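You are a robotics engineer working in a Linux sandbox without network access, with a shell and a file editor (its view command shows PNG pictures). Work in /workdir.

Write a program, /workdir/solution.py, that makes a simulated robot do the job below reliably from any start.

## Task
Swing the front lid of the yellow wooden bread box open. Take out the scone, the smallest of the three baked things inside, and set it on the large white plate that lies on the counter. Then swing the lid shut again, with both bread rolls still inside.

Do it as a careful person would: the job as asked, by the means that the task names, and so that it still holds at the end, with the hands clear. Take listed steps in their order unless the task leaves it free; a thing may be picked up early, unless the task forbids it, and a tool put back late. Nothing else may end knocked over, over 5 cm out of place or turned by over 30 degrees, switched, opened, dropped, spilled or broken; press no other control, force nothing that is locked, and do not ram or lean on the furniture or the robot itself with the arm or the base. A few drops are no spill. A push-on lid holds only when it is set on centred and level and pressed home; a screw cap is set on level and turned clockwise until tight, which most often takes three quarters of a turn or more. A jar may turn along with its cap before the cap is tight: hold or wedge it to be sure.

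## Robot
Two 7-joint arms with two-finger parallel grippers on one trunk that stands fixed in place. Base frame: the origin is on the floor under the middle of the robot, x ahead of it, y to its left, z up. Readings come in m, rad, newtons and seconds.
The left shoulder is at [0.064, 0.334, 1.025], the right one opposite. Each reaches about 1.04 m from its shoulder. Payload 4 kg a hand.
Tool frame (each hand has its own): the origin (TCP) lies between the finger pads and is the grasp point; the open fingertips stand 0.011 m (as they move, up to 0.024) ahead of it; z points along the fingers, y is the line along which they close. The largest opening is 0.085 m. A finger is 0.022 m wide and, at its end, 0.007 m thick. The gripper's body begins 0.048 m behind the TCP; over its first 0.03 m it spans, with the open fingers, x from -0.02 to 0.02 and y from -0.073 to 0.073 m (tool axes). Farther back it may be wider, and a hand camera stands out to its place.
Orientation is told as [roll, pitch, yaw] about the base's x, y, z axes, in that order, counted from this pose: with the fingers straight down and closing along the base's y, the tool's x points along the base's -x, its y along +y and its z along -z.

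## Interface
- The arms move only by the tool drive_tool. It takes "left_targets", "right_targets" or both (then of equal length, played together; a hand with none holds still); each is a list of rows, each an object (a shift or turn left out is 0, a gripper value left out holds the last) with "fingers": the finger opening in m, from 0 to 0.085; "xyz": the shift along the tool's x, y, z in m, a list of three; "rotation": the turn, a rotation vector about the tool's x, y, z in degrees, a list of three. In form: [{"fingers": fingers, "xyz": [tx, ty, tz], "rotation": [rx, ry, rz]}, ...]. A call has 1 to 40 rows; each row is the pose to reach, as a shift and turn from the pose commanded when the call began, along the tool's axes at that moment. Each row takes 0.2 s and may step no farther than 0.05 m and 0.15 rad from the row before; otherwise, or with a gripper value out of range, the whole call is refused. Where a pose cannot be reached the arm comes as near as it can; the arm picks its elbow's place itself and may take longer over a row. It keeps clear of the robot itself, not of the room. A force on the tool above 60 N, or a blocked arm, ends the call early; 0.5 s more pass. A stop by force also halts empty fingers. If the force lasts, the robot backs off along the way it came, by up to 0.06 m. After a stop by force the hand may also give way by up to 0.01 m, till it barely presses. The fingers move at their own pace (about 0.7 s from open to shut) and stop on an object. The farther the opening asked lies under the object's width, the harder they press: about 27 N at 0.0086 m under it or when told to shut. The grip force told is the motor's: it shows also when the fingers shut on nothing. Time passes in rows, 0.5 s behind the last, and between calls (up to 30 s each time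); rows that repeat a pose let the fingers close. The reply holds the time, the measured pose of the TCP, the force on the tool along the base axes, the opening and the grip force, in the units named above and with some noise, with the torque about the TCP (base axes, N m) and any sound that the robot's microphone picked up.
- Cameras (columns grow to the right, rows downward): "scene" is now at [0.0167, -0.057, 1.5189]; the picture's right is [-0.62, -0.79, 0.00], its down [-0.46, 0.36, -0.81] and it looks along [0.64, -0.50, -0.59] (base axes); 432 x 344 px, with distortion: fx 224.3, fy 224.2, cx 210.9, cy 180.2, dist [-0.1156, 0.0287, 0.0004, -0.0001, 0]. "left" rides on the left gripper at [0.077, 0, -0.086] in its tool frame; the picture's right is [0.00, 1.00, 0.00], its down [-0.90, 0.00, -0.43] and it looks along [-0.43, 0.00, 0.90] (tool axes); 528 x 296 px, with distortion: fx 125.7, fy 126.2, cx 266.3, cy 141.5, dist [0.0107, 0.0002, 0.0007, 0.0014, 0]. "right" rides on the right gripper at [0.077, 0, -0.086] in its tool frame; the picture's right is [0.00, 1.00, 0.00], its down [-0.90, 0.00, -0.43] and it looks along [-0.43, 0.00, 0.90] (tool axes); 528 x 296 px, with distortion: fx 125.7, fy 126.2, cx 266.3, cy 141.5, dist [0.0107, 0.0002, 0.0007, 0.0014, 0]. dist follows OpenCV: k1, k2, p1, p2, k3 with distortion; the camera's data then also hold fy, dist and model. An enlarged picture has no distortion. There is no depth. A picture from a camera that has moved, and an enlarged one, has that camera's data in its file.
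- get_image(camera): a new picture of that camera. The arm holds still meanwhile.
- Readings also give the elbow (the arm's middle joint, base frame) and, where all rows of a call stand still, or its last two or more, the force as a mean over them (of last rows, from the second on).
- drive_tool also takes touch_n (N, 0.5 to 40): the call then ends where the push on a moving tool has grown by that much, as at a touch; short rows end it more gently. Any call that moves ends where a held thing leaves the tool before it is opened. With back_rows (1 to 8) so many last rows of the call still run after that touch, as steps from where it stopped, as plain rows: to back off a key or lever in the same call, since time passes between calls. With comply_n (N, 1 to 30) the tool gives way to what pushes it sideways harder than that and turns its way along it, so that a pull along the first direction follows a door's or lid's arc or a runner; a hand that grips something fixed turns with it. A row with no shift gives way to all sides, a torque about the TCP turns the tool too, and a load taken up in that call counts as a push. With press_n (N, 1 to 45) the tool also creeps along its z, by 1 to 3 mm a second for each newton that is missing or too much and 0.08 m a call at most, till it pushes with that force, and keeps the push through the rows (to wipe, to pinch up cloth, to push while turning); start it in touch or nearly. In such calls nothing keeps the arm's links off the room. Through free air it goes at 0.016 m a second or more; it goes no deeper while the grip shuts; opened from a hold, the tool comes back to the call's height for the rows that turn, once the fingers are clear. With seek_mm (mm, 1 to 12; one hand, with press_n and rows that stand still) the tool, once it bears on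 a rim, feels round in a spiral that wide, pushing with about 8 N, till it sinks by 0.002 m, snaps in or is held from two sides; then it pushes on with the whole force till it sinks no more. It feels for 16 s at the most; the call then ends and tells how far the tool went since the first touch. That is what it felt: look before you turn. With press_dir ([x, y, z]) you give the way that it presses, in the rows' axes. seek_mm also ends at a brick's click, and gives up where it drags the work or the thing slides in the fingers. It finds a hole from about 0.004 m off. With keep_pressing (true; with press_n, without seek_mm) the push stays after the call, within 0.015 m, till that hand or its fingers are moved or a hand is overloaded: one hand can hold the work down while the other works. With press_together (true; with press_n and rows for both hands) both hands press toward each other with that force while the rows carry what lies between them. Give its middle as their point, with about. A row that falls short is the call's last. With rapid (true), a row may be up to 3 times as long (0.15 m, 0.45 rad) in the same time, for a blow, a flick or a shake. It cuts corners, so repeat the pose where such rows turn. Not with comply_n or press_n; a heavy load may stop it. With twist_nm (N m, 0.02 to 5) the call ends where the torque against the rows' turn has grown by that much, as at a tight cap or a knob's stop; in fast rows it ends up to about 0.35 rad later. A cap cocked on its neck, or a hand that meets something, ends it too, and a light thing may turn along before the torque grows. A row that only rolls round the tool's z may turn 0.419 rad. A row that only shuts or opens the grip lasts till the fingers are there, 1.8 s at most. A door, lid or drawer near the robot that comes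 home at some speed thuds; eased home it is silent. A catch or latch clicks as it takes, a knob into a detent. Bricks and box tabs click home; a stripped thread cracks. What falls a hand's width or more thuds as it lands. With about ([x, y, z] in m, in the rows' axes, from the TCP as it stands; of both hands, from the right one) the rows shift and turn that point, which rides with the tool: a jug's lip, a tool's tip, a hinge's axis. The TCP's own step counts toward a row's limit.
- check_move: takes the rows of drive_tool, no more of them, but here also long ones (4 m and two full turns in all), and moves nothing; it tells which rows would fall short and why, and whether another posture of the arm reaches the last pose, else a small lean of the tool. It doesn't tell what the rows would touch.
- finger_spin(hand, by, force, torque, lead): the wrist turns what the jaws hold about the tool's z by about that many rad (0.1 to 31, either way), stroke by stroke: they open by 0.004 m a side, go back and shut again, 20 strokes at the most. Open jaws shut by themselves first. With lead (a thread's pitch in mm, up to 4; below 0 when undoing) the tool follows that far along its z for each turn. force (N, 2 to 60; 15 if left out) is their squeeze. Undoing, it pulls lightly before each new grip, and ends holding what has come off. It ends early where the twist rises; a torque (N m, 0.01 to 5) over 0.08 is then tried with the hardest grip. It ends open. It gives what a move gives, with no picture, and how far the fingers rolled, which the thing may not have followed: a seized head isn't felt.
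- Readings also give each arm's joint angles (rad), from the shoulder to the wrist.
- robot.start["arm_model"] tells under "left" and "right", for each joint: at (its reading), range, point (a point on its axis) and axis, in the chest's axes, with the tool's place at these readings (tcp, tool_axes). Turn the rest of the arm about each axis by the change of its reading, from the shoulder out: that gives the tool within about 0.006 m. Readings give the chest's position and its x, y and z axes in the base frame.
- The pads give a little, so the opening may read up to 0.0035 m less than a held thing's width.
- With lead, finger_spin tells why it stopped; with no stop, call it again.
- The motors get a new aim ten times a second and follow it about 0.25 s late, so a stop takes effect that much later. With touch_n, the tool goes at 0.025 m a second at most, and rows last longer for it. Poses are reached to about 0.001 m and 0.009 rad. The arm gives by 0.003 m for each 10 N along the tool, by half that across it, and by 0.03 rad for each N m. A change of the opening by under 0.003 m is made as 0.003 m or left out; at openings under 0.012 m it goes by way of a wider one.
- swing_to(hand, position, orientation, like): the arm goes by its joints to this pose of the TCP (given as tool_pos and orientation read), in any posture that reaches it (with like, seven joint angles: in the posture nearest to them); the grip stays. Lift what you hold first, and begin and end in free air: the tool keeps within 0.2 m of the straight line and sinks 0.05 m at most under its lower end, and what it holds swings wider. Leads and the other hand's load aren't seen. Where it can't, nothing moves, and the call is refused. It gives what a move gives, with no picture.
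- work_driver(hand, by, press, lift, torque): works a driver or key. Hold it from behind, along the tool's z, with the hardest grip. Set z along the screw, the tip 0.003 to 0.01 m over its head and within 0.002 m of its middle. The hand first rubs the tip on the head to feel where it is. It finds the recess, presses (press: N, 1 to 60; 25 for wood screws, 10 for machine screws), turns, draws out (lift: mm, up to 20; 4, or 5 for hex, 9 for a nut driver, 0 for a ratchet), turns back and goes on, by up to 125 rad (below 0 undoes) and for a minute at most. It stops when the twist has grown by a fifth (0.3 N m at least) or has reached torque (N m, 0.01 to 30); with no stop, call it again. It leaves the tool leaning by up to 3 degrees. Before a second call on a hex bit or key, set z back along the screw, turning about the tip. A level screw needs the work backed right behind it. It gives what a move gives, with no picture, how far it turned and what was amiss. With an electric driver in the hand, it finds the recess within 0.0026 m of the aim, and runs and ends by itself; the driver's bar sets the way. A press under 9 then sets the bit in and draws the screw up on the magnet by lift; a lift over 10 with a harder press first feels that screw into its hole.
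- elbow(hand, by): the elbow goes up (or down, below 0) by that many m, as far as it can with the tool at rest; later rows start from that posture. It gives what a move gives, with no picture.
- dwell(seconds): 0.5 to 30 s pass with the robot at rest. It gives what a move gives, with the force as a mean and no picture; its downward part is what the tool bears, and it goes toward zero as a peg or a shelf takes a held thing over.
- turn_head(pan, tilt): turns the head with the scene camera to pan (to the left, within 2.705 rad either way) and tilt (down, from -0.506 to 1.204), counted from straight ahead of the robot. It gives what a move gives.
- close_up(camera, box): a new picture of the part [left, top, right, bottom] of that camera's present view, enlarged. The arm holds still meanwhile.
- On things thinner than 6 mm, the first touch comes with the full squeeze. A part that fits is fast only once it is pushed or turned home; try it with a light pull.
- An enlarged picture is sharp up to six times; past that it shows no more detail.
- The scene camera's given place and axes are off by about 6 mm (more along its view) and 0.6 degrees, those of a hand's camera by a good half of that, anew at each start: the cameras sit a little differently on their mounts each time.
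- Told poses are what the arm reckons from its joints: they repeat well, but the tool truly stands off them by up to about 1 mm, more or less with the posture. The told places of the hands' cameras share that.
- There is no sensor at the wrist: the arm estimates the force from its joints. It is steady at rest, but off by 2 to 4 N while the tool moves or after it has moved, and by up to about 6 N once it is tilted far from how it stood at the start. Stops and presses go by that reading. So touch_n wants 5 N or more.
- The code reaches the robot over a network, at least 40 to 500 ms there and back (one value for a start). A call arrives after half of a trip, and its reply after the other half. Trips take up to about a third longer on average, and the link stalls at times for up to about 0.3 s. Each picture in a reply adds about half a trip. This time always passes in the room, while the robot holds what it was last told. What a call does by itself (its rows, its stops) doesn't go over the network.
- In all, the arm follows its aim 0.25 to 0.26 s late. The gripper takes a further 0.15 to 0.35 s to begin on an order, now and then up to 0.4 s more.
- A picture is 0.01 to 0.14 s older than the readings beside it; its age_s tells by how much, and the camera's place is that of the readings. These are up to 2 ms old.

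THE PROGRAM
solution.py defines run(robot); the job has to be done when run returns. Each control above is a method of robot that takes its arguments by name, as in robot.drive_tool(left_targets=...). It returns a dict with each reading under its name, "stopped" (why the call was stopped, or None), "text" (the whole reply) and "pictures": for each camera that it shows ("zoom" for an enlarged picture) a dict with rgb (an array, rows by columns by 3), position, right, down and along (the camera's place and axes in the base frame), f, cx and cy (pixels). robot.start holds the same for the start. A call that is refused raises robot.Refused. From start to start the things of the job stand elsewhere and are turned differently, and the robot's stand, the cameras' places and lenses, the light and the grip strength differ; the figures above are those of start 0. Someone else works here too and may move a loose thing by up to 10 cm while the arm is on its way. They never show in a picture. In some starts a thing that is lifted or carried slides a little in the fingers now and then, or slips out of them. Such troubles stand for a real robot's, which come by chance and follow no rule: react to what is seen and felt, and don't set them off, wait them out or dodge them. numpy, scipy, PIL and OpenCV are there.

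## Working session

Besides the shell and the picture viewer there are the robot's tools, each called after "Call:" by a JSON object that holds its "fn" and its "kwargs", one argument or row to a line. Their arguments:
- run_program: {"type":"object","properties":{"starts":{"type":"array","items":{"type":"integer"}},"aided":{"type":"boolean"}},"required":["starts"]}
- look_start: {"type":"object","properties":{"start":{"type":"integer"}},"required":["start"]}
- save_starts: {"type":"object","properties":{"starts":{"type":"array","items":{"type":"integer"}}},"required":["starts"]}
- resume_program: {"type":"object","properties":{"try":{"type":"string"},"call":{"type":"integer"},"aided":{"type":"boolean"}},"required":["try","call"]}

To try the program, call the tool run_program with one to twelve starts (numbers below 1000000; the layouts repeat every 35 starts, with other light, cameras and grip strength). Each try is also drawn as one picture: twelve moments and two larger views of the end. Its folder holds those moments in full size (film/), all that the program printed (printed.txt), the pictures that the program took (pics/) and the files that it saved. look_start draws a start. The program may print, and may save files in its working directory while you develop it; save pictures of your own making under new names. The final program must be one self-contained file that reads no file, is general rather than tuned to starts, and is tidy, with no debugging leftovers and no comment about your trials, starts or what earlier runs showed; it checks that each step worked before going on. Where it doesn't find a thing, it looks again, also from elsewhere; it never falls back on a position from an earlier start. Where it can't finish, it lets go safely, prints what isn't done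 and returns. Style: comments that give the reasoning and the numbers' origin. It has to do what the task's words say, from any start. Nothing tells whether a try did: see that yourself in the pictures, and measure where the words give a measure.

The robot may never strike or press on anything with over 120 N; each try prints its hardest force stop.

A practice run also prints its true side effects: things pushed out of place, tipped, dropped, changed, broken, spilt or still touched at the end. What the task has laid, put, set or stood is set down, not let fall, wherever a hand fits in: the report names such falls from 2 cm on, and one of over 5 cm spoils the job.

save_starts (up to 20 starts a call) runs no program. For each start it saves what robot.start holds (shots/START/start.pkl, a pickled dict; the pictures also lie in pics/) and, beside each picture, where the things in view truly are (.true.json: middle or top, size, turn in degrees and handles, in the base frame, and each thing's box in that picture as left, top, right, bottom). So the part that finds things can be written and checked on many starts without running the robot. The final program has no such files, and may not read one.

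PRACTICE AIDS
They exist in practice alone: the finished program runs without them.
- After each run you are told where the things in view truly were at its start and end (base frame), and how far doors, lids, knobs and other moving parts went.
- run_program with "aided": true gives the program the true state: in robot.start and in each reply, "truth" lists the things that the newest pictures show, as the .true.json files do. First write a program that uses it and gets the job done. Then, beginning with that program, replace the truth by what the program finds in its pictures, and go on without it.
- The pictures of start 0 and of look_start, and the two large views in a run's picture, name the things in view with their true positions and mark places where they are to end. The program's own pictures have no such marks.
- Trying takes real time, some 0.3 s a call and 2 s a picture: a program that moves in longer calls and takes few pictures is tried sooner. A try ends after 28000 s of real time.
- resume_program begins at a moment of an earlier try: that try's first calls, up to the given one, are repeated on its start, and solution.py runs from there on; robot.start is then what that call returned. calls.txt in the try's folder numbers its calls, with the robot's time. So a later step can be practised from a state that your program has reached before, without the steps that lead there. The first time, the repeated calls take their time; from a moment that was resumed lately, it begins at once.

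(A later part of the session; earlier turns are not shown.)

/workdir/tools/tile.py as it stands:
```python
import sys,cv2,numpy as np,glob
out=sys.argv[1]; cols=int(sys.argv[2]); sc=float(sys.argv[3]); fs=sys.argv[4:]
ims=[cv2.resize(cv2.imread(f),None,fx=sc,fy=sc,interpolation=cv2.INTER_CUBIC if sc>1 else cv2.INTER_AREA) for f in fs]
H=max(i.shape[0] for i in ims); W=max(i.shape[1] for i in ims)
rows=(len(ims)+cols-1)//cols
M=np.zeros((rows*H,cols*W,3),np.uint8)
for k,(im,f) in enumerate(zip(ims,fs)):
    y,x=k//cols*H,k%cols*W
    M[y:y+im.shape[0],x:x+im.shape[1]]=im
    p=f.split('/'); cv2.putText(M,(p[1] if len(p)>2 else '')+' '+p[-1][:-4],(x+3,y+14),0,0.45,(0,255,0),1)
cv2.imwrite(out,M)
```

```bash
cd /workdir; cat runs/013_start0/printed.txt | cut -c1-220
```

```text
t 4.9 [0.3591 0.3294 1.2501] err [-0.9 -0.6  0.1] F [-2.2, 0.4, -1.5] w 0.0853 0.1 q [-1.13  0.34 -1.74  1.16  0.37  2.01  2.7 ]  
t 13.0 [ 0.5601 -0.3304  1.1502] err [ 0.1 -0.4  0.2] F [0.1, 1.1, -0.1] w 0.0853 0.1 q [ 0.02 -0.1   0.02  2.31 -0.01 -0.28  0.01]  
t 13.8 [ 0.5598 -0.329   1.1496] err [-0.2  1.  -0.4] F [0.1, -0.9, 0.8] w 0.0853 0.0 q [ 0.02 -0.1   0.02  2.32 -0.01 -0.3   0.  ]  
t 16.9 [ 0.7082 -0.2998  1.0202] err [0.4 0.6 0. ] F [-0.6, -0.4, 0.8] w 0.0853 0.2 q [ 0.09  0.49  0.01  2.12 -0.12 -0.69  0.06]  
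t 18.4 [ 0.7723 -0.3017  0.9782] err [-0.5 -0.8  0. ] F [-0.9, 1.1, 0.4] w 0.0853 0.0 q [ 0.09  0.61  0.04  1.84 -0.14 -0.39  0.08]  
box [ 0.9847 -0.3009  0.9329  0.0624] [ 0.0008 -0.0013  0.0018 -0.0028 -0.0024 -0.0046] 0.875
t 20.2 [ 0.7656 -0.3012  0.9828] err [ 0.2 -0.   0.7] F [-1.1, -0.9, 0.0] w 0.04 0.1 q [ 0.07  0.6   0.01  1.87 -0.11 -0.42  0.08]  
t 22.9 [ 0.8097 -0.3014  0.958 ] err [ 0.2 -0.3 -0.7] F [-1.3, 0.0, 0.6] w 0.04 0.0 q [ 0.07  0.71  0.02  1.73 -0.12 -0.38  0.07]  
t 25.3 [ 0.8094 -0.3007  0.958 ] err [-0.1  0.4 -0.7] F [-1.3, -0.4, 0.6] w 0.0176 18.2 q [ 0.07  0.71  0.02  1.73 -0.12 -0.38  0.07]  
t 29.6 [ 0.8682 -0.3005  1.0655] err [-0.6  0.6 -0. ] F [-4.1, 2.2, -1.8] w 0.0176 18.6 q [ 0.08  0.67  0.04  1.5  -0.13 -0.23  0.08]  
t 30.8 [ 0.88   -0.3006  1.0741] err [-0.2  0.4  0.4] F [-3.2, -0.6, -1.0] w 0.0176 18.3 q [ 0.09  0.68  0.06  1.46 -0.14 -0.23  0.08]  
t 32.4 [ 0.8807 -0.3013  1.0731] err [ 0.5 -0.3 -0.6] F [-0.6, -2.5, -0.7] w 0.04 0.0 q [ 0.09  0.69  0.06  1.46 -0.14 -0.22  0.08]  
t 33.6 [ 0.8334 -0.3014  1.0904] err [-0.3 -0.2  0.2] F [0.4, 0.7, 0.7] w 0.04 0.2 q [ 0.1   0.57  0.06  1.62 -0.14 -0.27  0.09]  
t 35.5 [ 0.7094 -0.3013  1.0178] err [-0.3 -0.1 -0.1] F [0.7, -0.6, -0.5] w 0.085 0.0 q [ 0.08  0.5   0.01  2.11 -0.09 -0.69  0.04]  
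refit [ 0.0601 -0.0532 -0.3548  0.0057] 1.0 lid 49.9999999999998
t 36.5 [ 0.7097 -0.3011  1.0178] err [-0.   0.1 -0.1] F [1.4, -0.6, -0.6] w 0.085 0.0 q [ 0.09  0.5   0.02  2.11 -0.11 -0.69  0.05]  
  bun [ 0.9607 -0.301   0.9309] 0.72 0.98
  bun [ 0.9638 -0.4089  0.9309] 0.67 0.94
  bun [ 0.9666 -0.1899  0.9309] 0.92 0.65
  next 0.3
plate 0.6035442273721636 -0.5642362273850302 0.22916666666666666
plate 0.6054156177170436 -0.5652918343784459 0.5416666666666666
t 40.3 [ 0.8774 -0.2056  0.9906] err [ 0.5 -1.1  0.4] F [0.4, 0.0, -0.5] w 0.085 0.1 q [ 0.1   0.85 -0.08  1.55  0.01 -0.57  0.05]  
  bun [ 0.9656 -0.1909  0.9309] 0.81 0.61
  next 0.0
TRUTH see [0.97, -0.19, 0.954] rel [ 92.6  15.6 -36.6] yaw -90.0 tilt 0 [-4.4 -0.9]
t 45.7 [ 0.962  -0.1901  0.9661] err [-0.6  0.8 -0.8] F [-2.9, 0.5, 0.3] w 0.085 0.1 q [ 0.13  1.04 -0.05  1.18 -0.02 -0.39  0.06]  
t 47.6 [ 0.962  -0.1901  0.9662] err [-0.6  0.8 -0.7] F [-2.7, 0.2, -0.1] w 0.0662 0.7 q [ 0.13  1.04 -0.05  1.18 -0.02 -0.39  0.06]  
t 49.2 [ 0.9619 -0.1901  0.9663] err [-0.7  0.8 -0.6] F [-2.9, 0.2, 0.0] w 0.0637 1.2 q [ 0.13  1.04 -0.05  1.18 -0.02 -0.39  0.06]  
t 50.9 [ 0.9625 -0.19    0.9668] err [-0.1  0.9 -0.1] F [-2.6, -0.3, 0.3] w 0.0608 2.3 q [ 0.13  1.04 -0.05  1.17 -0.02 -0.38  0.06]  
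TRUTH squeezed [0.972, -0.189, 0.954] rel [  9.5   1.  -12.8] yaw -89.0 tilt 1 
t 53.1 [ 0.8933 -0.2008  0.9669] err [ 0.  -0.3  0.1] F [2.4, -1.5, 0.4] w 0.0608 2.3 q [ 0.12  0.92 -0.06  1.49 -0.01 -0.58  0.06]  
TRUTH carry [0.903, -0.199, 0.955] rel [  9.7   1.8 -11.9] yaw -89.0 tilt 1 
TRUTH let go [0.903, -0.199, 0.955] rel [  9.7   1.8 -11.9] yaw -89.0 tilt 1 
t 55.4 [ 0.8936 -0.2004  0.9671] err [0.3 0.1 0.3] F [1.7, -0.9, 0.2] w 0.0853 0.1 q [ 0.12  0.92 -0.06  1.49 -0.01 -0.57  0.06]  
t 57.4 [ 0.8072 -0.2131  0.9907] err [-0.5  0.8  0.3] F [-0.6, 0.3, -0.7] w 0.0853 0.1 q [ 0.11  0.75 -0.07  1.82 -0.02 -0.73  0.05]  
  bun [ 0.9223 -0.1988  0.9309] 0.76 0.79
  next 0.27
TRUTH see [0.903, -0.199, 0.954] rel [ 95.8  14.1 -36.7] yaw -88.0 tilt 0 
t 58.9 [ 0.8075 -0.2133  1.0508] err [ 0.3 -0.2  0.1] F [1.0, -0.5, -0.5] w 0.0853 0.0 q [ 0.11  0.63 -0.07  1.78 -0.03 -0.57  0.06]  
plate 0.9812392802604433 0.17594350985824672 0.3541666666666667
  bun [ 0.8973 -0.1998  0.9309] 0.6 0.42
  next 0.51
TRUTH see [0.903, -0.199, 0.954] rel [ 95.5  14.3 -96.8] yaw -88.0 tilt 0 [-5.7 -0.8]
t 62.0 [ 0.8224 -0.2005  0.995 ] err [-0.  -0.3 -1.4] F [-0.6, -0.1, -0.6] w 0.0853 0.0 q [ 0.41  0.71  0.24  1.63 -0.47 -0.3   0.22]  
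  bun [ 0.8993 -0.2008  0.9309] 0.71 0.58
  next 0.0
TRUTH see [0.903, -0.199, 0.954] rel [ 80.6   1.5 -41. ] yaw -88.0 tilt 0 [-3.7 -1.8]
t 67.6 [ 0.9053 -0.2008  0.9576] err [ 0.  -0.   0.7] F [-0.6, 0.7, -1.3] w 0.0853 0.0 q [ 0.35  0.91  0.24  1.33 -0.47 -0.2   0.21]  
t 69.5 [ 0.9059 -0.1997  0.958 ] err [0.6 1.1 1.1] F [-0.1, 0.8, -0.1] w 0.0662 0.3 q [ 0.35  0.92  0.25  1.32 -0.48 -0.2   0.21]  
t 71.1 [ 0.9057 -0.1999  0.9583] err [0.4 0.9 1.4] F [-0.4, 0.5, -0.2] w 0.0626 1.0 q [ 0.35  0.92  0.25  1.32 -0.48 -0.2   0.21]  
t 72.6 [ 0.9055 -0.1999  0.9584] err [0.2 0.9 1.5] F [-0.6, 0.5, -0.2] w 0.0608 1.6 q [ 0.35  0.91  0.25  1.32 -0.48 -0.2   0.21]  
t 74.2 [ 0.9054 -0.2     0.9587] err [0.1 0.8 1.8] F [-0.4, 0.3, 0.3] w 0.058 3.1 q [ 0.35  0.91  0.25  1.32 -0.48 -0.18  0.21]  
TRUTH squeezed [0.904, -0.199, 0.954] rel [-1.4  1.  -4.7] yaw -87.0 tilt 1 
t 75.5 [ 0.9051 -0.2003  0.973 ] err [-0.3 -0.3 -0.7] F [-0.2, -0.8, -3.8] w 0.0576 1.9 q [ 0.36  0.89  0.27  1.32 -0.49 -0.15  0.21] stopped in row 2 (right hand): the held thing left the tool; the commanded pose is now
TRUTH carry [0.905, -0.2, 0.967] rel [-0.1  0.3 -6. ] yaw -86.0 tilt 3 
t 76.5 [ 0.9052 -0.2003  0.9735] err [-0.2 -0.3 -0.2] F [-1.2, -1.0, -3.3] w 0.0576 1.9 q [ 0.36  0.89  0.27  1.31 -0.49 -0.15  0.21]  
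TRUTH carry [0.905, -0.2, 0.967] rel [-0.2  0.3 -6.5] yaw -86.0 tilt 3 
t 79.8 [ 0.7696 -0.1995  0.9734] err [-0.   0.6 -0.3] F [0.5, -2.2, -1.7] w 0.0576 1.7 q [ 0.41  0.66  0.18  1.83 -0.43 -0.46  0.16]  
TRUTH carry [0.769, -0.199, 0.968] rel [-0.6  0.5 -5.4] yaw -85.0 tilt 3 
t 86.1 [ 0.8954 -0.0021  0.9646] err [ -85.8 -178.    -9.1] F [-11.0, -7.5, 0.7] w 0.0598 6.1 q [ 0.79  1.36  1.46  0.44 -0.77  0.96 -0.67] stopped in row 27 (right hand): the arm was blocked (hand on something outside);
TRUTH carry [0.776, -0.069, 0.934] rel [-119.4  -66.9  -30.6] yaw 14.0 tilt 0 
t 88.1 [ 0.9053 -0.0019  0.9642] err [ -75.9 -177.8   -9.5] F [-15.9, -21.8, 2.1] w 0.0619 14.1 q [ 0.63  1.39  1.5   0.07 -0.76  1.13 -0.84]  ['right hand out of reach, approached as far as the arm can: row 3 (row 3: jo
TRUTH carry [0.776, -0.069, 0.934] rel [-129.3  -67.1  -30.2] yaw 14.0 tilt 0 
t 89.8 [ 0.9039 -0.0026  0.9634] err [-1.4 -0.7 25.8] F [-5.9, -5.4, 1.1] w 0.0583 4.5 q [ 0.67  1.39  1.51  0.16 -0.75  1.1  -0.82] stopped in row 4 (right hand): the force on the tool changed by as much as was asked; t
TRUTH let go [0.776, -0.069, 0.934] rel [-127.9  -66.4  -29.4] yaw 14.0 tilt 0 
t 92.9 [ 0.9027 -0.0023  0.9628] err [-1.2  0.3 -0.6] F [1.0, -1.0, -1.7] w 0.085 0.0 q [ 0.68  1.39  1.51  0.17 -0.74  1.09 -0.82]  ['stops so far: 1']
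t 94.4 [0.8358 0.0188 1.0147] err [ 3.3 -1.1  0.2] F [0.8, 0.0, -2.4] w 0.085 0.1 q [ 0.97  1.26  1.47  0.67 -0.73  0.96 -0.61]  ['stops so far: 1']
plate 1.0175200017013661 0.11665858376706788 0.3541666666666667
  next 0.45
TRUTH see [0.776, -0.069, 0.934] rel [-59.8 -87.8 -80.7] yaw 14.0 tilt 0 
t 96.6 [0.8362 0.0194 1.0755] err [0.4 0.6 0.8] F [-2.2, -0.1, 0.1] w 0.085 0.1 q [ 0.9   1.2   1.46  0.48 -0.69  1.11 -0.63]  ['stops so far: 1']
plate 0.8160257829541095 0.12139190220983888 0.1875
plate 0.6056538696109864 -0.5698277335095516 1.0
  bun [ 0.7759 -0.0646  0.9109] 0.58 0.26
  next 0.55
TRUTH see [0.776, -0.069, 0.934] rel [ -60.2  -88.4 -141.5] yaw 14.0 tilt 0 [-0.1  4.4]
t 100.6 [ 0.7005 -0.0646  0.988 ] err [-0.5 -0.  -0.4] F [0.3, 0.4, 0.3] w 0.085 0.1 q [ 1.15  0.75  0.8   1.84 -0.72 -0.26  0.03]  ['stops so far: 1']
  bun [ 0.7719 -0.0686  0.9109] 0.75 0.45
  next 0.0
TRUTH see [0.776, -0.069, 0.934] rel [ 75.5  -4.4 -54. ] yaw 14.0 tilt 0 [-4.1  0.4]
t 105.4 [ 0.7783 -0.0685  0.9486] err [ 0.4  0.1 -0.3] F [-1.1, -1.6, 2.0] w 0.085 0.1 q [ 0.93  0.88  0.68  1.62 -0.66 -0.23 -0.02]  ['stops so far: 1']
t 107.1 [ 0.778  -0.0683  0.9491] err [0.1 0.3 0.2] F [-0.4, -1.3, 0.7] w 0.0659 0.2 q [ 0.93  0.88  0.68  1.62 -0.66 -0.23 -0.02]  ['stops so far: 1']
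t 108.8 [ 0.778  -0.0684  0.9493] err [0.1 0.2 0.4] F [-0.3, -1.1, 1.3] w 0.0637 0.8 q [ 0.93  0.88  0.68  1.62 -0.65 -0.23 -0.02]  ['stops so far: 1']
t 110.4 [ 0.7776 -0.0686  0.9495] err [-0.3 -0.   0.6] F [-1.4, -1.6, 3.2] w 0.0605 2.6 q [ 0.94  0.88  0.68  1.62 -0.66 -0.23 -0.02]  ['stops so far: 1']
TRUTH squeezed [0.777, -0.068, 0.934] rel [ -0.6   0.6 -15.5] yaw 14.0 tilt 1 
t 112.7 [ 0.7777 -0.0689  0.9827] err [ 0.1 -0.3 -1.8] F [1.9, -1.5, -1.8] w 0.0605 2.0 q [ 0.97  0.84  0.75  1.61 -0.67 -0.15  0.01]  ['stops so far: 1']
TRUTH carry [0.777, -0.068, 0.967] rel [ -0.7   0.9 -15.7] yaw 14.0 tilt 0 
t 121.6 [ 0.6283 -0.5096  0.9824] err [ 3.5  4.6 -1.9] F [2.5, 6.1, -3.3] w 0.0601 0.3 q [-0.52  0.44  0.04  2.12  0.95 -0.61 -0.56]  ['stops so far: 1']
t 123.2 [ 0.6098 -0.5646  0.982 ] err [ 4.1  5.2 -2.5] F [4.3, 6.7, -2.2] w 0.0601 0.4 q [-0.67  0.46  0.04  2.06  1.19 -0.65 -0.7 ]  ['stops so far: 1']
TRUTH carry [0.608, -0.564, 0.967] rel [ -1.8   0.6 -15. ] yaw 15.0 tilt 6 
TRUTH let go [0.608, -0.564, 0.967] rel [ -1.8   0.6 -15. ] yaw 15.0 tilt 6 
t 125.8 [ 0.6101 -0.5641  0.9825] err [ 4.4  5.7 -2. ] F [1.4, 1.2, 0.5] w 0.0842 0.1 q [-0.66  0.46  0.04  2.06  1.18 -0.64 -0.69]  ['stops so far: 1']
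t 127.3 [ 0.5316 -0.5707  1.0302] err [-2.  -6.3  0.4] F [1.2, -1.6, -2.6] w 0.085 0.0 q [-0.81  0.27  0.07  2.16  1.46 -0.73 -0.88]  ['stops so far: 1']
t 128.2 [ 0.5334 -0.5647  1.0297] err [-0.2 -0.3 -0.1] F [0.6, -1.7, -0.1] w 0.085 0.1 q [-0.8   0.26  0.06  2.17  1.44 -0.72 -0.87]  ['stops so far: 1']
plate 0.5600519801163997 -0.7616598510215496 0.4583333333333333
  bun [ 0.6088 -0.5776  0.9109] 0.77 0.54
  next 0.27
TRUTH see [0.6, -0.571, 0.954] rel [ 66.6  -6.3 -75.7] yaw 20.0 tilt 0 [ 8.8 -6.6]
t 130.0 [ 0.5334 -0.5776  0.9884] err [-0.5  0.   0. ] F [0.6, -0.2, 1.1] w 0.085 0.1 q [-0.82  0.44  0.12  2.25  1.18 -0.93 -0.49]  ['stops so far: 1']
  bun [ 0.6168 -0.5726  0.9109] 0.59 0.71
  next 0.0
TRUTH see [0.6, -0.571, 0.954] rel [ 66.6   6.6 -34.4] yaw 20.0 tilt 0 
t 131.8 [ 0.5343 -0.5775  1.0493] err [0.9 0.1 0.9] F [0.3, 0.9, -0.8] w 0.085 0.1 q [-0.82  0.28  0.1   2.17  1.37 -0.84 -0.77]  ['stops so far: 1']
plate 0.5586039439398865 -0.7668813297167033 0.5
  next 0.53
TRUTH see [0.6, -0.571, 0.954] rel [ 65.7   6.5 -95.3] yaw 20.0 tilt 0 
t 135.8 [ 0.7097 -0.3011  1.0529] err [-0.   0.1 -0. ] F [-5.6, -2.1, 0.6] w 0.0857 0.9 q [ 0.16  0.41  0.1   2.08 -0.11 -0.56  0.02]  ['stops so far: 1']
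plate 0.8905207811386067 0.0889640566797147 0.20833333333333334
plate 0.5550386242349707 -0.7734784929860471 0.5208333333333334
  next 0.48
TRUTH see [0.694, -0.477, 0.954] rel [ -15.7 -175.9  -98.9] yaw 3.0 tilt 0 
t 139.3 [ 0.5603 -0.3319  1.1493] err [ 0.3 -1.9 -0.7] F [1.0, 0.6, -2.5] w 0.085 0.1 q [ 0.08 -0.1   0.1   2.32  0.04 -0.3  -0.02]  ['stops so far: 1']
plate 0.5578786584171 -0.7626863557091689 0.5833333333333334
  next 0.54
TRUTH see [0.694, -0.477, 0.954] rel [ 133.7 -145.1 -195.3] yaw 3.0 tilt 0 
Not done: set the scone on the plate, shut the lid (the scone was lost from sight).
```

```bash
cd /workdir; ls runs/013_start0 runs/013_start0/film runs/013_start0/pics; ls runs
```

```text
runs/013_start0:
calls.txt
film
film.png
pics
printed.txt
solution.py

runs/013_start0/film:
00_0s.png
01_18s.png
02_31s.png
03_37s.png
04_51s.png
05_62s.png
06_80s.png
07_93s.png
08_105s.png
09_122s.png
10_136s.png
11_141s.png

runs/013_start0/pics:
000_left.json
000_left.png
000_right.json
000_right.png
000_scene.json
000_scene.png
005_right.json
005_right.png
007_zoom.json
007_zoom.png
010_right.json
010_right.png
021_zoom.json
021_zoom.png
024_zoom.json
024_zoom.png
025_right.json
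025_right.png
026_scene.json
026_scene.png
028_zoom.json
028_zoom.png
029_right.json
029_right.png
036_right.json
036_right.png
038_right.json
038_right.png
039_right.json
039_right.png
043_zoom.json
043_zoom.png
044_right.json
044_right.png
046_right.json
046_right.png
047_zoom.json
047_zoom.png
048_right.json
048_right.png
050_zoom.json
050_zoom.png
051_right.json
051_right.png
060_right.json
060_right.png
062_right.json
062_right.png
064_right.json
064_right.png
067_right.json
067_right.png
070_right.json
070_right.png
072_right.json
072_right.png
074_right.json
074_right.png
078_right.json
078_right.png
079_zoom.json
079_zoom.png
080_right.json
080_right.png
082_right.json
082_right.png
083_scene.json
083_scene.png
084_zoom.json
084_zoom.png
085_right.json
085_right.png
087_zoom.json
087_zoom.png
088_right.json
088_right.png
094_right.json
094_right.png
097_right.json
097_right.png
101_right.json
101_right.png
102_right.json
102_right.png
107_right.json
107_right.png
108_zoom.json
108_zoom.png
109_right.json
109_right.png
111_zoom.json
111_zoom.png
112_right.json
112_right.png
114_right.json
114_right.png
115_zoom.json
115_zoom.png
116_right.json
116_right.png
119_right.json
119_right.png
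120_scene.json
120_scene.png
121_zoom.json
121_zoom.png
122_right.json
122_right.png
124_right.json
124_right.png
125_zoom.json
125_zoom.png
126_right.json
126_right.png
002_start1
004_start6
005_start6
006_start6
007_start6
008_start6
009_start0
009_start1
009_start12
009_start22
009_start24
009_start5
009_start8
009_start9
010_start6
011_start6
012_start6
013_start0
013_start1
013_start5
```

```bash
cd /workdir; cat runs/013_start5/printed.txt | cut -c1-125 | sed -n '22,200p'
```

```text
t 41.8 [ 0.8757 -0.1528  0.988 ] err [-0.9  1.  -0.3] F [3.5, -0.7, 2.0] w 0.0852 0.1 q [ 0.16  0.87 -0.13  1.52 -0.18 -0.57 
  bun [ 0.9654 -0.1406  0.929 ] 0.84 0.53
  next 0.0
TRUTH see [0.97, -0.14, 0.954] rel [ 94.3  12.8 -34. ] yaw -90.0 tilt 0 [-4.6 -0.6]
t 46.8 [ 0.9629 -0.141   0.9657] err [ 0.5 -0.4  0.7] F [3.6, -1.6, 0.8] w 0.0852 0.1 q [ 0.21  1.07 -0.05  1.12 -0.27 -0.38 
t 49.0 [ 0.9629 -0.1415  0.966 ] err [ 0.5 -0.9  1. ] F [3.7, -1.2, 0.6] w 0.0668 0.1 q [ 0.21  1.07 -0.05  1.12 -0.27 -0.38 
t 51.1 [ 0.9627 -0.1416  0.9662] err [ 0.3 -1.   1.2] F [4.1, -1.1, 0.7] w 0.064 1.1 q [ 0.21  1.07 -0.04  1.13 -0.27 -0.38  
t 53.1 [ 0.9626 -0.1415  0.9665] err [ 0.2 -0.9  1.5] F [4.3, -0.9, 0.8] w 0.0636 1.1 q [ 0.22  1.07 -0.04  1.12 -0.27 -0.37 
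t 54.9 [ 0.9619 -0.1415  0.9666] err [-0.5 -0.9  1.6] F [3.8, -1.2, 0.6] w 0.058 4.3 q [ 0.22  1.06 -0.04  1.13 -0.27 -0.37  
TRUTH squeezed [0.976, -0.141, 0.954] rel [ 14.1   0.5 -12.6] yaw -90.0 tilt 0 
t 56.3 [ 0.9438 -0.1446  0.9673] err [51.1  7.2  0.7] F [3.5, -0.1, 0.0] w 0.0568 0.0 q [ 0.21  1.03 -0.06  1.22 -0.26 -0.42 
TRUTH carry [0.977, -0.141, 0.954] rel [ 33.2   3.6 -13.3] yaw -90.0 tilt 0 
TRUTH let go [0.977, -0.141, 0.954] rel [ 33.2   3.6 -13.3] yaw -90.0 tilt 0 
t 58.6 [ 0.9438 -0.1446  0.9674] err [0.  0.  0.1] F [3.6, 0.0, 0.0] w 0.0852 0.1 q [ 0.21  1.02 -0.06  1.22 -0.26 -0.42  0.2
t 59.9 [ 0.8579 -0.1564  0.9909] err [0.1 0.5 0. ] F [3.9, -1.3, 0.6] w 0.0852 0.1 q [ 0.2   0.84 -0.09  1.58 -0.22 -0.6   0.
  bun [ 0.9728 -0.1426  0.929 ] 0.72 0.43
  next 0.04
TRUTH see [0.977, -0.141, 0.954] rel [119.1  15.4 -36.9] yaw -90.0 tilt 0 [-4.2 -1.6]
t 61.4 [ 0.8761 -0.1528  0.9876] err [ 0.1 -0.3 -0.7] F [2.3, -1.2, 2.3] w 0.0848 0.2 q [ 0.23  0.87 -0.05  1.51 -0.29 -0.57 
  bun [ 0.9718 -0.1436  0.929 ] 0.7 0.42
  next 0.0
TRUTH see [0.977, -0.141, 0.954] rel [100.9  11.8 -33.6] yaw -90.0 tilt 0 [-5.2 -2.6]
t 66.4 [ 0.9621 -0.1441  0.9651] err [-0.3 -0.5  0.1] F [3.1, -2.6, 1.7] w 0.0848 0.0 q [ 0.26  1.07  0.03  1.12 -0.39 -0.38 
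t 68.1 [ 0.962  -0.1438  0.9656] err [-0.4 -0.2  0.6] F [2.4, -2.8, 1.5] w 0.066 0.6 q [ 0.26  1.07  0.02  1.13 -0.38 -0.38  
t 69.4 [ 0.962  -0.1439  0.9656] err [-0.4 -0.3  0.6] F [2.4, -2.9, 1.7] w 0.0632 0.0 q [ 0.26  1.07  0.02  1.13 -0.38 -0.38 
t 71.5 [ 0.9618 -0.1438  0.9659] err [-0.6 -0.2  0.9] F [3.3, -1.8, 2.6] w 0.0608 0.5 q [ 0.26  1.07  0.02  1.13 -0.39 -0.38 
t 73.0 [ 0.9617 -0.1439  0.966 ] err [-0.7 -0.3  1. ] F [2.7, -1.9, 2.8] w 0.0608 10.6 q [ 0.26  1.06  0.03  1.13 -0.39 -0.38
TRUTH squeezed [0.98, -0.143, 0.954] rel [ 18.3   0.9 -12. ] yaw -89.0 tilt 0 
t 75.2 [ 0.8917 -0.1505  0.9662] err [-0.3  0.2  0.2] F [2.4, -0.3, 1.2] w 0.0572 1.9 q [ 0.26  0.94 -0.03  1.45 -0.32 -0.58 
TRUTH carry [0.914, -0.15, 0.954] rel [ 22.3   0.5 -12.2] yaw -84.0 tilt 1 
TRUTH let go [0.914, -0.15, 0.954] rel [ 22.3   0.5 -12.2] yaw -84.0 tilt 1 
t 77.5 [ 0.8921 -0.1506  0.9662] err [0.1 0.1 0.2] F [2.6, -0.4, 1.0] w 0.0852 0.0 q [ 0.26  0.94 -0.03  1.45 -0.32 -0.58  0.
t 79.0 [ 0.8051 -0.1596  0.9887] err [-0.5 -0.3 -0.6] F [4.3, -1.2, 2.8] w 0.0852 0.1 q [ 0.27  0.77 -0.05  1.78 -0.31 -0.74 
  bun [ 0.9057 -0.1545  0.929 ] 0.84 0.72
  next 0.28
TRUTH see [0.914, -0.15, 0.954] rel [108.9   9.6 -34.7] yaw -84.0 tilt 0 [-8.3 -4.5]
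t 81.1 [ 0.8316 -0.1535  0.9959] err [0.8 0.9 1.4] F [2.7, -1.0, 1.1] w 0.0852 0.0 q [ 0.49  0.75  0.25  1.54 -0.78 -0.27  0.
  bun [ 0.9107 -0.1525  0.929 ] 0.83 0.67
  next 0.0
TRUTH see [0.914, -0.15, 0.954] rel [ 82.4   3.5 -41.9] yaw -84.0 tilt 0 [-3.3 -2.5]
t 86.2 [ 0.9167 -0.1537  0.9548] err [ 0.  -1.2 -0.2] F [3.7, -1.1, 1.3] w 0.0852 0.1 q [ 0.49  0.98  0.4   1.21 -0.9  -0.1  
t 87.9 [ 0.9166 -0.1532  0.9541] err [-0.1 -0.7 -0.9] F [2.9, -0.7, 1.8] w 0.0664 0.1 q [ 0.49  0.98  0.4   1.21 -0.9  -0.1  
t 89.2 [ 0.9166 -0.1532  0.9541] err [-0.1 -0.7 -0.9] F [2.9, -0.8, 1.8] w 0.0632 0.4 q [ 0.49  0.98  0.4   1.21 -0.9  -0.1  
t 90.5 [ 0.9165 -0.1534  0.9545] err [-0.2 -0.9 -0.5] F [2.5, -1.1, 2.2] w 0.0592 1.1 q [ 0.49  0.98  0.41  1.21 -0.9  -0.1  
t 92.0 [ 0.9161 -0.1532  0.9546] err [-0.6 -0.7 -0.4] F [2.6, -0.5, 2.2] w 0.0568 2.0 q [ 0.5   0.98  0.41  1.22 -0.9  -0.1  
t 94.0 [ 0.9162 -0.1538  0.9537] err [-0.5 -1.3 -1.3] F [3.5, -1.1, 2.6] w 0.0549 6.3 q [ 0.49  0.98  0.41  1.21 -0.9  -0.1  
TRUTH squeezed [0.915, -0.154, 0.954] rel [-1.2 -0.2  0.3] yaw -83.0 tilt 2 
t 95.2 [ 0.9161 -0.1544  0.9674] err [-0.1 -0.6 -1.3] F [3.1, -2.2, 0.8] w 0.056 5.4 q [ 0.52  0.97  0.46  1.21 -0.92 -0.06  
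TRUTH carry [0.916, -0.154, 0.956] rel [ -0.1   0.4 -11.4] yaw -83.0 tilt 1 
t 96.6 [ 0.9156 -0.1543  0.9699] err [-0.6 -0.5  1.2] F [3.1, -2.0, 1.5] w 0.0549 0.8 q [ 0.52  0.96  0.46  1.21 -0.92 -0.06 
TRUTH carry [0.916, -0.155, 0.954] rel [  0.4  -0.7 -15.9] yaw -83.0 tilt 0 
t 97.8 [ 0.9161 -0.1536  0.9696] err [-0.1  0.2  0.9] F [3.2, -2.3, 2.1] w 0.0549 2.4 q [ 0.52  0.97  0.47  1.21 -0.92 -0.06 
TRUTH carry [0.917, -0.154, 0.954] rel [  0.9  -0.4 -15.6] yaw -83.0 tilt 0 
t 101.4 [ 0.7698 -0.1534  0.9681] err [ 0.4  0.1 -0.6] F [3.6, -0.6, 1.2] w 0.0543 0.1 q [ 0.5   0.69  0.17  1.77 -0.68 -0.46
TRUTH carry [0.859, -0.154, 0.954] rel [ 89.2  -0.6 -14.1] yaw -82.0 tilt 0 
TRUTH let go [0.859, -0.154, 0.954] rel [ 89.2  -0.6 -14.1] yaw -82.0 tilt 0 
t 103.9 [ 0.7695 -0.1535  0.9683] err [ 0.1  0.  -0.4] F [3.8, -0.4, 0.8] w 0.0852 0.0 q [ 0.5   0.69  0.17  1.77 -0.68 -0.46
t 105.4 [ 0.6884 -0.1528  1.0074] err [-0.5  0.2 -0.9] F [2.7, -1.2, 2.4] w 0.0852 0.0 q [ 0.6   0.5   0.18  1.99 -0.78 -0.51
plate 0.6216754054289193 -0.39395749777509054 0.3333333333333333
  next 0.1
TRUTH see [0.859, -0.154, 0.954] rel [170.6  -1.2 -53.4] yaw -82.0 tilt 0 
t 107.6 [ 0.6886 -0.152   1.0681] err [0.2 0.8 0.7] F [2.9, -1.5, 0.3] w 0.0852 0.1 q [ 0.73  0.39  0.34  1.92 -1.04 -0.35  0
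plate 0.6232480989614002 -0.3942328642330681 0.375
  bun [ 0.8488 -0.1494  0.929 ] 0.59 0.49
  bun [0.7528 0.0006 0.909 ] 0.57 0.45
  next 0.38
TRUTH see [0.859, -0.154, 0.954] rel [ 170.4   -2.  -114.1] yaw -82.0 tilt 0 [-10.2   4.6]
t 110.4 [ 0.7746 -0.1505  0.9947] err [ 0.7 -1.2  0.2] F [3.5, -1.7, 0.8] w 0.0852 0.1 q [ 0.52  0.66  0.19  1.74 -0.77 -0.41
  bun [ 0.8568 -0.1564  0.929 ] 0.77 0.61
  next 0.0
TRUTH see [0.859, -0.154, 0.954] rel [ 84.4  -3.5 -40.7] yaw -82.0 tilt 0 [-2.2 -2.4]
t 115.6 [ 0.863  -0.1564  0.9547] err [ 0.2  0.  -0.3] F [2.0, -1.2, 2.2] w 0.0852 0.2 q [ 0.43  0.86  0.2   1.45 -0.73 -0.3 
t 117.3 [ 0.8628 -0.1566  0.9544] err [ 0.  -0.2 -0.6] F [1.9, -1.2, 2.2] w 0.0664 0.0 q [ 0.43  0.86  0.2   1.45 -0.73 -0.3 
t 118.6 [ 0.8628 -0.1565  0.9545] err [ 0.  -0.1 -0.5] F [2.0, -1.1, 2.2] w 0.0632 0.2 q [ 0.43  0.86  0.2   1.45 -0.73 -0.3 
t 120.0 [ 0.8627 -0.1564  0.9545] err [-0.1  0.  -0.5] F [1.9, -0.9, 2.2] w 0.0605 0.1 q [ 0.43  0.86  0.2   1.45 -0.73 -0.3 
t 122.2 [ 0.8624 -0.1561  0.9551] err [-0.4  0.3  0.1] F [2.3, -1.1, 2.0] w 0.058 1.3 q [ 0.43  0.86  0.2   1.45 -0.73 -0.3  
t 124.4 [ 0.862  -0.1559  0.9547] err [-0.8  0.5 -0.3] F [2.3, -1.0, 2.5] w 0.0568 6.8 q [ 0.44  0.86  0.2   1.45 -0.73 -0.3 
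TRUTH squeezed [0.861, -0.156, 0.954] rel [-1.  -0.1 -0.7] yaw -80.0 tilt 1 
t 125.8 [ 0.8617 -0.1564  0.969 ] err [-0.3 -0.5 -0.7] F [3.3, -1.6, 0.6] w 0.0549 1.5 q [ 0.46  0.84  0.24  1.44 -0.76 -0.26
TRUTH carry [0.861, -0.157, 0.955] rel [ -0.7  -0.6 -14. ] yaw -80.0 tilt 1 
t 127.0 [ 0.8616 -0.1563  0.9697] err [-0.4 -0.4  0. ] F [3.2, -1.6, 0.7] w 0.0553 2.1 q [ 0.46  0.84  0.24  1.44 -0.76 -0.26
TRUTH carry [0.861, -0.157, 0.955] rel [ -0.6  -0.7 -14.7] yaw -80.0 tilt 1 
t 129.6 [ 0.7693 -0.155   0.9698] err [-0.1  0.7  0.1] F [2.7, -2.4, 0.1] w 0.0549 1.4 q [ 0.48  0.69  0.14  1.78 -0.67 -0.48
TRUTH carry [0.769, -0.156, 0.955] rel [ -0.3  -1.  -14.8] yaw -80.0 tilt 1 
t 135.3 [ 0.6238 -0.3934  0.9719] err [0.6 0.8 2.2] F [5.5, 0.8, 5.6] w 0.0549 3.6 q [-0.58  0.44 -0.34  2.22  0.56 -0.52 -0.
TRUTH carry [0.638, -0.392, 0.942] rel [ 14.2   1.4 -29.9] yaw -68.0 tilt 11 
plate 0.6236643744666032 -0.3964431979140956 0.5833333333333334
t 137.4 [ 0.6237 -0.3931  0.9713] err [-0.1  0.3 31.6] F [4.8, 1.1, 4.2] w 0.0543 3.5 q [-0.59  0.45 -0.34  2.23  0.57 -0.53 
TRUTH let go [0.638, -0.392, 0.942] rel [ 14.3   1.1 -29.3] yaw -68.0 tilt 11 
t 139.6 [ 0.6235 -0.3942  0.9703] err [-0.2 -1.1 -1. ] F [4.0, -0.4, 1.3] w 0.0848 0.0 q [-0.59  0.44 -0.34  2.22  0.57 -0.5 
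t 140.9 [ 0.5475 -0.4051  1.0179] err [-0.4 -0.5 -0.1] F [2.3, -2.0, 1.1] w 0.0848 0.0 q [-0.9   0.21 -0.51  2.34  0.95 -0.48
plate 0.6228525672311279 -0.39669200640792646 0.875
  bun [ 0.6377 -0.3911  0.914 ] 0.74 0.64
  next 0.49
TRUTH see [0.638, -0.391, 0.939] rel [ 90.5  14.1 -78.9] yaw -64.0 tilt 0 [-0.3 -0.1]
t 144.2 [ 0.7089 -0.2491  1.0157] err [-0.3  1.  -0.3] F [3.4, -2.4, 1.5] w 0.0848 0.0 q [ 0.22  0.51  0.01  2.09 -0.32 -0.7 
  bun [ 0.9602 -0.2505  0.929 ] 0.73 0.99
  bun [ 0.96   -0.3585  0.929 ] 0.7 0.93
  next 0.43
t 145.5 [ 0.7093 -0.2506  1.0159] err [ 0.1 -0.5 -0.1] F [3.0, -2.3, 1.9] w 0.0848 0.1 q [ 0.22  0.51  0.    2.09 -0.31 -0.7 
refit [ 0.1548 -0.1416 -0.5548  0.0113] 1.0 lid 49.8999999999998
t 147.6 [ 0.8333 -0.2493  1.0879] err [ 0.9  1.  -0.8] F [4.2, -1.7, 1.3] w 0.0396 0.1 q [ 0.25  0.58  0.13  1.6  -0.41 -0.26
t 150.2 [ 0.8791 -0.2514  1.0719] err [-0.3 -1.   0.3] F [2.9, -2.5, 0.5] w 0.0396 0.1 q [ 0.22  0.7   0.12  1.45 -0.4  -0.22
t 152.1 [ 0.879  -0.2498  1.0721] err [-0.4  0.6  0.5] F [3.4, 0.4, 0.7] w 0.0175 20.2 q [ 0.22  0.7   0.12  1.45 -0.39 -0.22
t 156.6 [ 0.8099 -0.2495  0.9672] err [-0.5  0.8  0.6] F [2.8, 0.1, 2.3] w 0.0175 19.9 q [ 0.18  0.71  0.04  1.71 -0.33 -0.38
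t 157.9 [ 0.8086 -0.2494  0.9568] err [-0.   0.9  3.7] F [3.9, 0.4, 3.3] w 0.0175 20.1 q [ 0.2   0.72  0.04  1.72 -0.35 -0.4 
t 160.4 [ 0.8085 -0.2495  0.9568] err [-0.1  0.8  3.7] F [3.9, -1.6, -0.5] w 0.04 0.0 q [ 0.2   0.72  0.04  1.72 -0.35 -0.4  
t 161.5 [ 0.7638 -0.2502  0.9771] err [-0.4 -0.8 -3. ] F [2.8, -2.2, -0.7] w 0.04 0.0 q [ 0.22  0.61  0.05  1.86 -0.35 -0.42 
t 163.3 [ 0.7092 -0.2504  1.0162] err [ 0.  -0.3  0.2] F [3.8, -1.0, -0.9] w 0.0852 0.1 q [ 0.22  0.51  0.01  2.09 -0.31 -0.7
refit [ 0.1106 -0.0634 -0.5977  0.0693] 1.0 lid 0.2999999999999776
Done: the scone is on the plate, and the lid is shut on both rolls.
```

```bash
cd /workdir; P=runs/013_start0/pics; python tools/tile.py /tmp/a.png 2 1.5 $P/025_right.png $P/046_right.png $P/082_right.png $P/067_right.png $P/026_scene.png $P/083_scene.png
```

```text
(no output)
```

View /tmp/a.png

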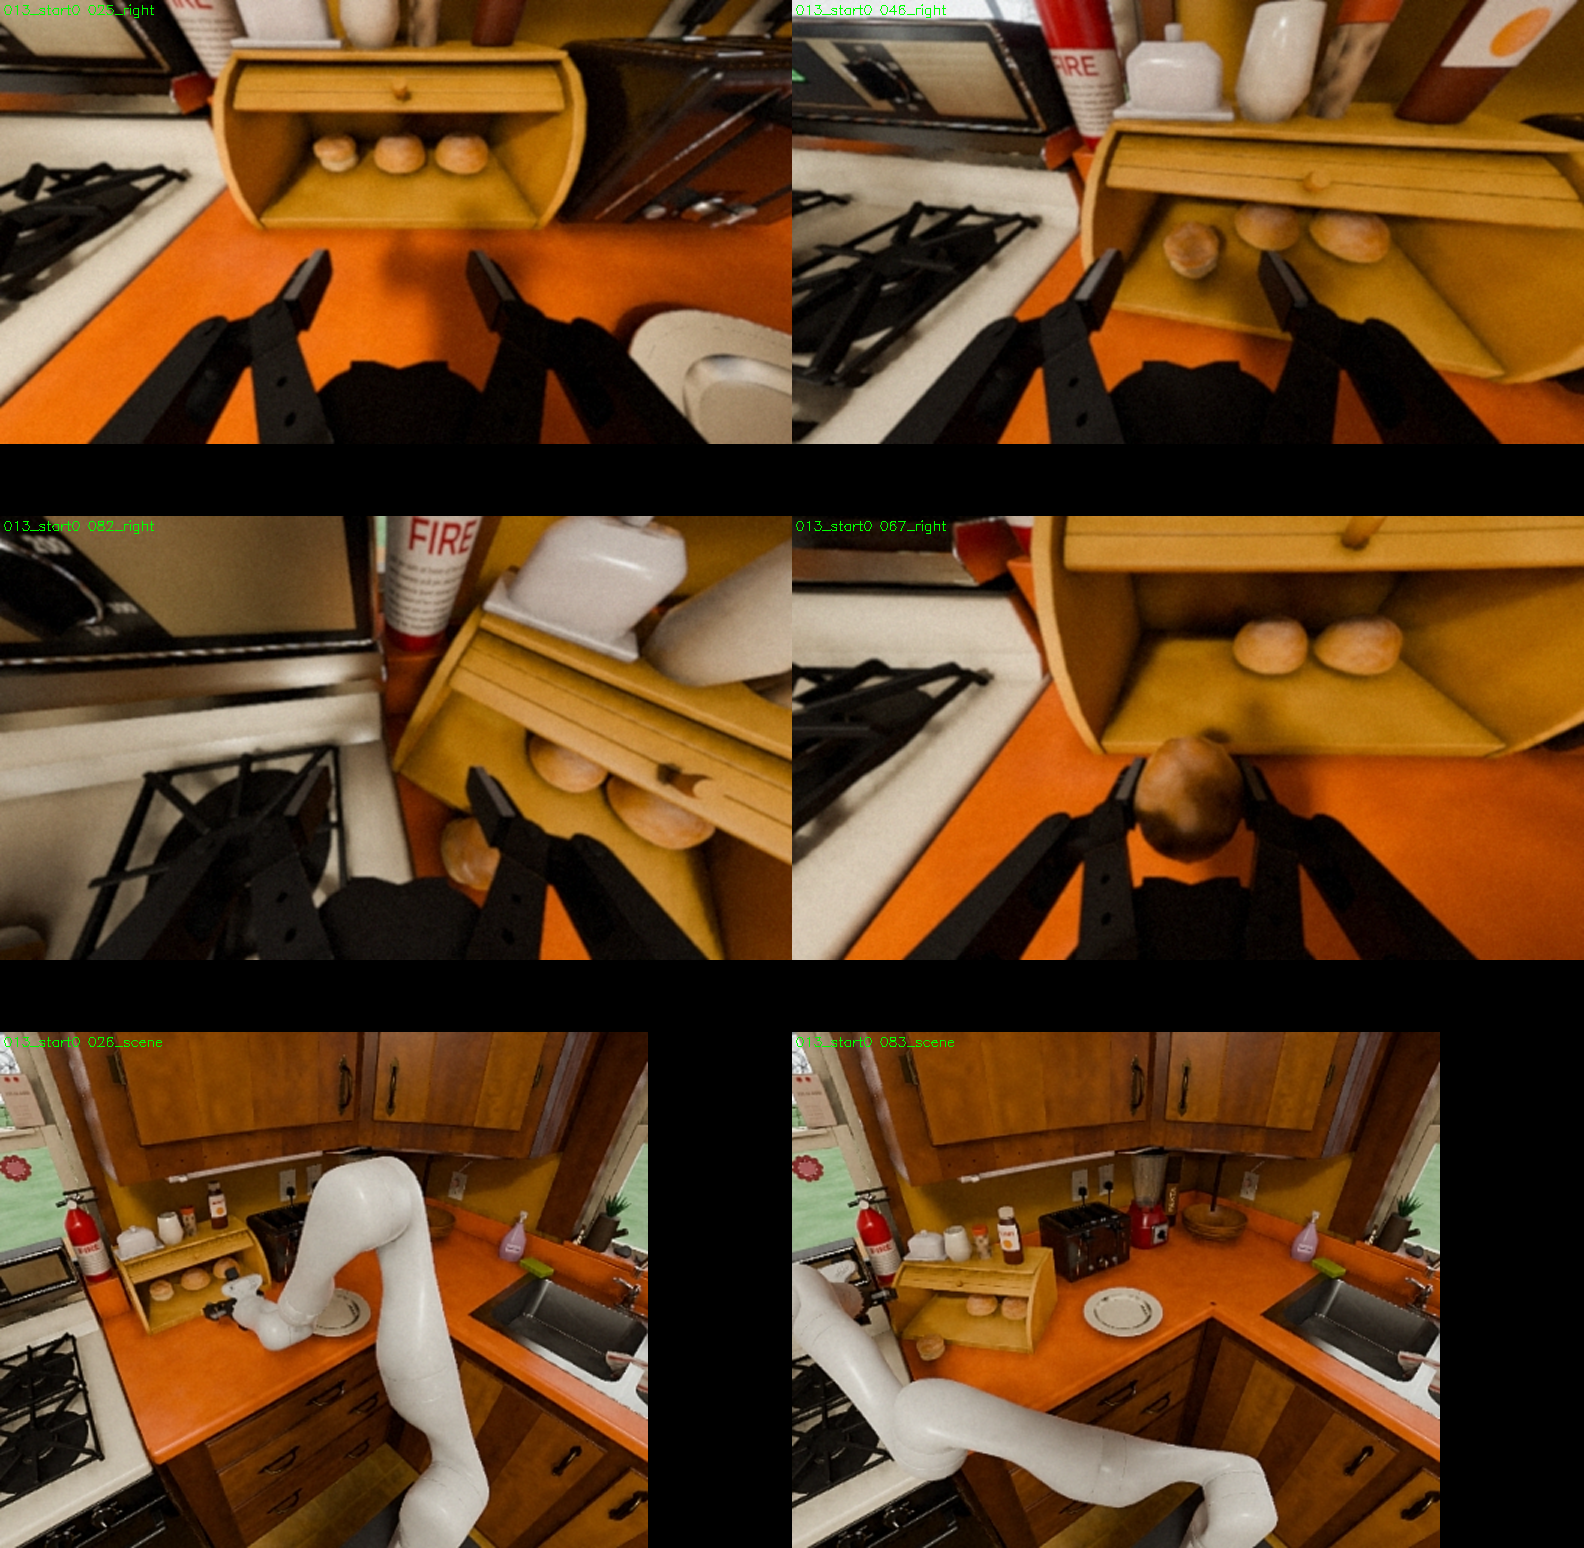

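```bash
cd /workdir; cat tools/base.py; sed -n '40,100p' runs/013_start5/calls.txt | cut -c1-150; echo; sed -n '50,60p' runs/013_start0/calls.txt | cut -c1-150
```

```text
import numpy as np, cv2
from scipy.spatial.transform import Rotation as Rot
np.set_printoptions(precision=4,suppress=True,linewidth=160)
DOWN=np.diag([-1.,1.,-1.])
def ahead(pitch,yaw=0,roll=0):
    a=np.radians(pitch)
    z=np.array([np.cos(a),0,-np.sin(a)]); x=np.array([np.sin(a),0,np.cos(a)])
    return Rot.from_euler('z',yaw,degrees=True).as_matrix()@np.c_[x,np.cross(z,x),z]@Rot.from_euler('z',roll,degrees=True).as_matrix()
def to_rpy(R): return Rot.from_matrix(R@DOWN.T).as_euler('xyz').tolist()
def from_rpy(o): return Rot.from_euler('xyz',o).as_matrix()@DOWN
class Arm:
    def __init__(s,robot,hand='right'):
        s.robot=robot; s.hand=hand; s.last=robot.start; s.sync()
    def pose(s): return np.array(s.last[s.hand+'_tool_pos']),from_rpy(s.last[s.hand+'_orientation'])
    def sync(s): s.p,s.R=s.pose()
    def call(s,name,**k):
        r=getattr(s.robot,name)(**k)
        if s.hand+'_tool_pos' in r: s.last=r
        return r
    def show(s,tag=''):
        r=s.last;h=s.hand
        p,R=s.pose()
        lid=[t['now'] for t in r.get('truth',[]) if t['name']=='bread box lid']
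        print(tag,'t',r['time_s'],p,'err',(p-s.p)*1000,Rot.from_matrix(R@s.R.T).as_rotvec(degrees=True).round(1),'F',r[h+'_force'],'M',r[h+'_moment'],'w',r[h+'_grip_width'],r[h+'_gripper_force'],'q',r[h+'_joint angles'],r['stopped'],lid,[l for l in r['text'].split('\n') if not l.startswith(('left_','right_','right joints','left joints','stopped','chest','head','time_s'))])
    def path(s,poses,fingers=None,step=0.03,turn=0.12,hold=0,**k):
        pts=[]; p0,R0=s.p,s.R
        for p,R in poses:
            p=np.array(p,float); rv=Rot.from_matrix(R0.T@R).as_rotvec()
            n=max(1,int(np.ceil(max(np.linalg.norm(p-p0)/step,np.linalg.norm(rv)/turn)-1e-6)))
            pts+=[(p0+(p-p0)*i/n,R0@Rot.from_rotvec(rv*i/n).as_matrix()) for i in range(1,n+1)]
            p0,R0=p,R
        pts+=[pts[-1]]*hold
        for i in range(0,len(pts),40):
            rows=[]
            for p,R in pts[i:i+40]:
                row={'xyz':(s.R.T@(p-s.p)).tolist(),'rotation':Rot.from_matrix(s.R.T@R).as_rotvec(degrees=True).tolist()}
                if fingers is not None: row['fingers']=float(fingers)
                rows.append(row)
            r=s.call('drive_tool',**{s.hand+'_targets':rows},**k)
            if r['stopped']: s.sync(); return r
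            s.p,s.R=p,R
        return r
    def move(s,p,R=None,**k): return s.path([(p,s.R if R is None else R)],**k)
    def swing(s,p,R,like=None):
        k={} if like is None else {'like':list(like)}
        r=s.call('swing_to',hand=s.hand,position=list(map(float,p)),orientation=to_rpy(R),**k)
        s.p,s.R=np.array(p,float),R
        return r
def truth(r,name):
    for t in r.get('truth',[]):
        if t['name']==name: return t
def proj(p,P):
    d=np.array(P)-p['position']
    x,y=d@p['right']/(d@p['along']),d@p['down']/(d@p['along'])
    if 'dist' in p:
        r2=x*x+y*y; k=1+p['dist'][0]*r2+p['dist'][1]*r2*r2; x,y=x*k,y*k
    return p['cx']+p['f']*x,p['cy']+p['f']*y
def zoom_at(robot,cam,pic,P,hw):
    u,v=proj(pic,P); H,W=pic['rgb'].shape[:2]; hh=hw*H/W
    u=np.clip(u,hw,W-hw); v=np.clip(v,hh,H-hh)
    return robot.close_up(camera=cam,box=[int(u-hw),int(v-hh),int(u+hw),int(v+hh)])
def open_aided(robot,A):
    knob=np.array(truth(robot.start,'bread box lid')['handles'][0]); piv=np.array(truth(robot.start,'bread box lid')['pivot'])
    def pose(a,back=0.015):
        k=piv+Rot.from_euler('y',a,degrees=True).apply(knob-piv)
        R=ahead(28+a*0.25)
        return k-back*R[:,2],R
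    A.path([pose(0,0.04),pose(0)],fingers=0.04,step=0.02)
    A.move(*pose(0),fingers=0.01,hold=3); A.show('grip')
    A.path([pose(a) for a in np.arange(2.5,50.1,2.5)]); A.show('opened')
    A.move(A.p,fingers=0.04,hold=2)
    A.move(*pose(50,0.07))
    return knob
40 66.4 s drive_tool
41 68.1 s drive_tool
42 69.4 s drive_tool
43 71.5 s drive_tool
44 73.0 s drive_tool
45 73.2 s get_image
46 75.2 s drive_tool
47 75.4 s get_image
48 75.7 s get_image
49 77.5 s drive_tool
50 79.0 s drive_tool
51 79.2 s close_up
52 79.5 s get_image
53 81.1 s drive_tool
54 81.3 s close_up
55 81.6 s get_image
56 86.2 s drive_tool
57 87.9 s drive_tool
58 89.2 s drive_tool
59 90.5 s drive_tool
60 92.0 s drive_tool
61 94.0 s drive_tool
62 94.2 s get_image
63 95.2 s drive_tool
64 95.5 s get_image
65 96.6 s drive_tool
66 96.8 s get_image
67 97.8 s drive_tool
68 98.0 s get_image
69 101.4 s drive_tool
70 101.6 s get_image
71 101.8 s get_image
72 103.9 s drive_tool
73 105.4 s drive_tool
74 105.5 s get_image
75 105.9 s close_up
76 106.2 s get_image
77 107.6 s drive_tool
78 107.8 s get_image
79 108.2 s close_up
80 108.8 s get_image
81 110.4 s drive_tool
82 110.6 s close_up
83 110.9 s get_image
84 115.6 s drive_tool
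85 117.3 s drive_tool
86 118.6 s drive_tool
87 120.0 s drive_tool
88 122.2 s drive_tool
89 124.4 s drive_tool
90 124.6 s get_image
91 125.8 s drive_tool
92 126.0 s get_image
93 127.0 s drive_tool
94 127.2 s get_image
95 129.6 s drive_tool
96 129.8 s get_image
97 135.3 s drive_tool
98 135.6 s get_image
99 135.8 s get_image
100 137.4 s drive_tool

50 75.5 s drive_tool
51 75.6 s get_image
52 76.5 s drive_tool
53 76.7 s get_image
54 79.8 s drive_tool
55 80.0 s get_image
56 86.1 s drive_tool
57 86.2 s get_image
58 88.1 s drive_tool
59 88.2 s get_image
60 89.8 s drive_tool
```

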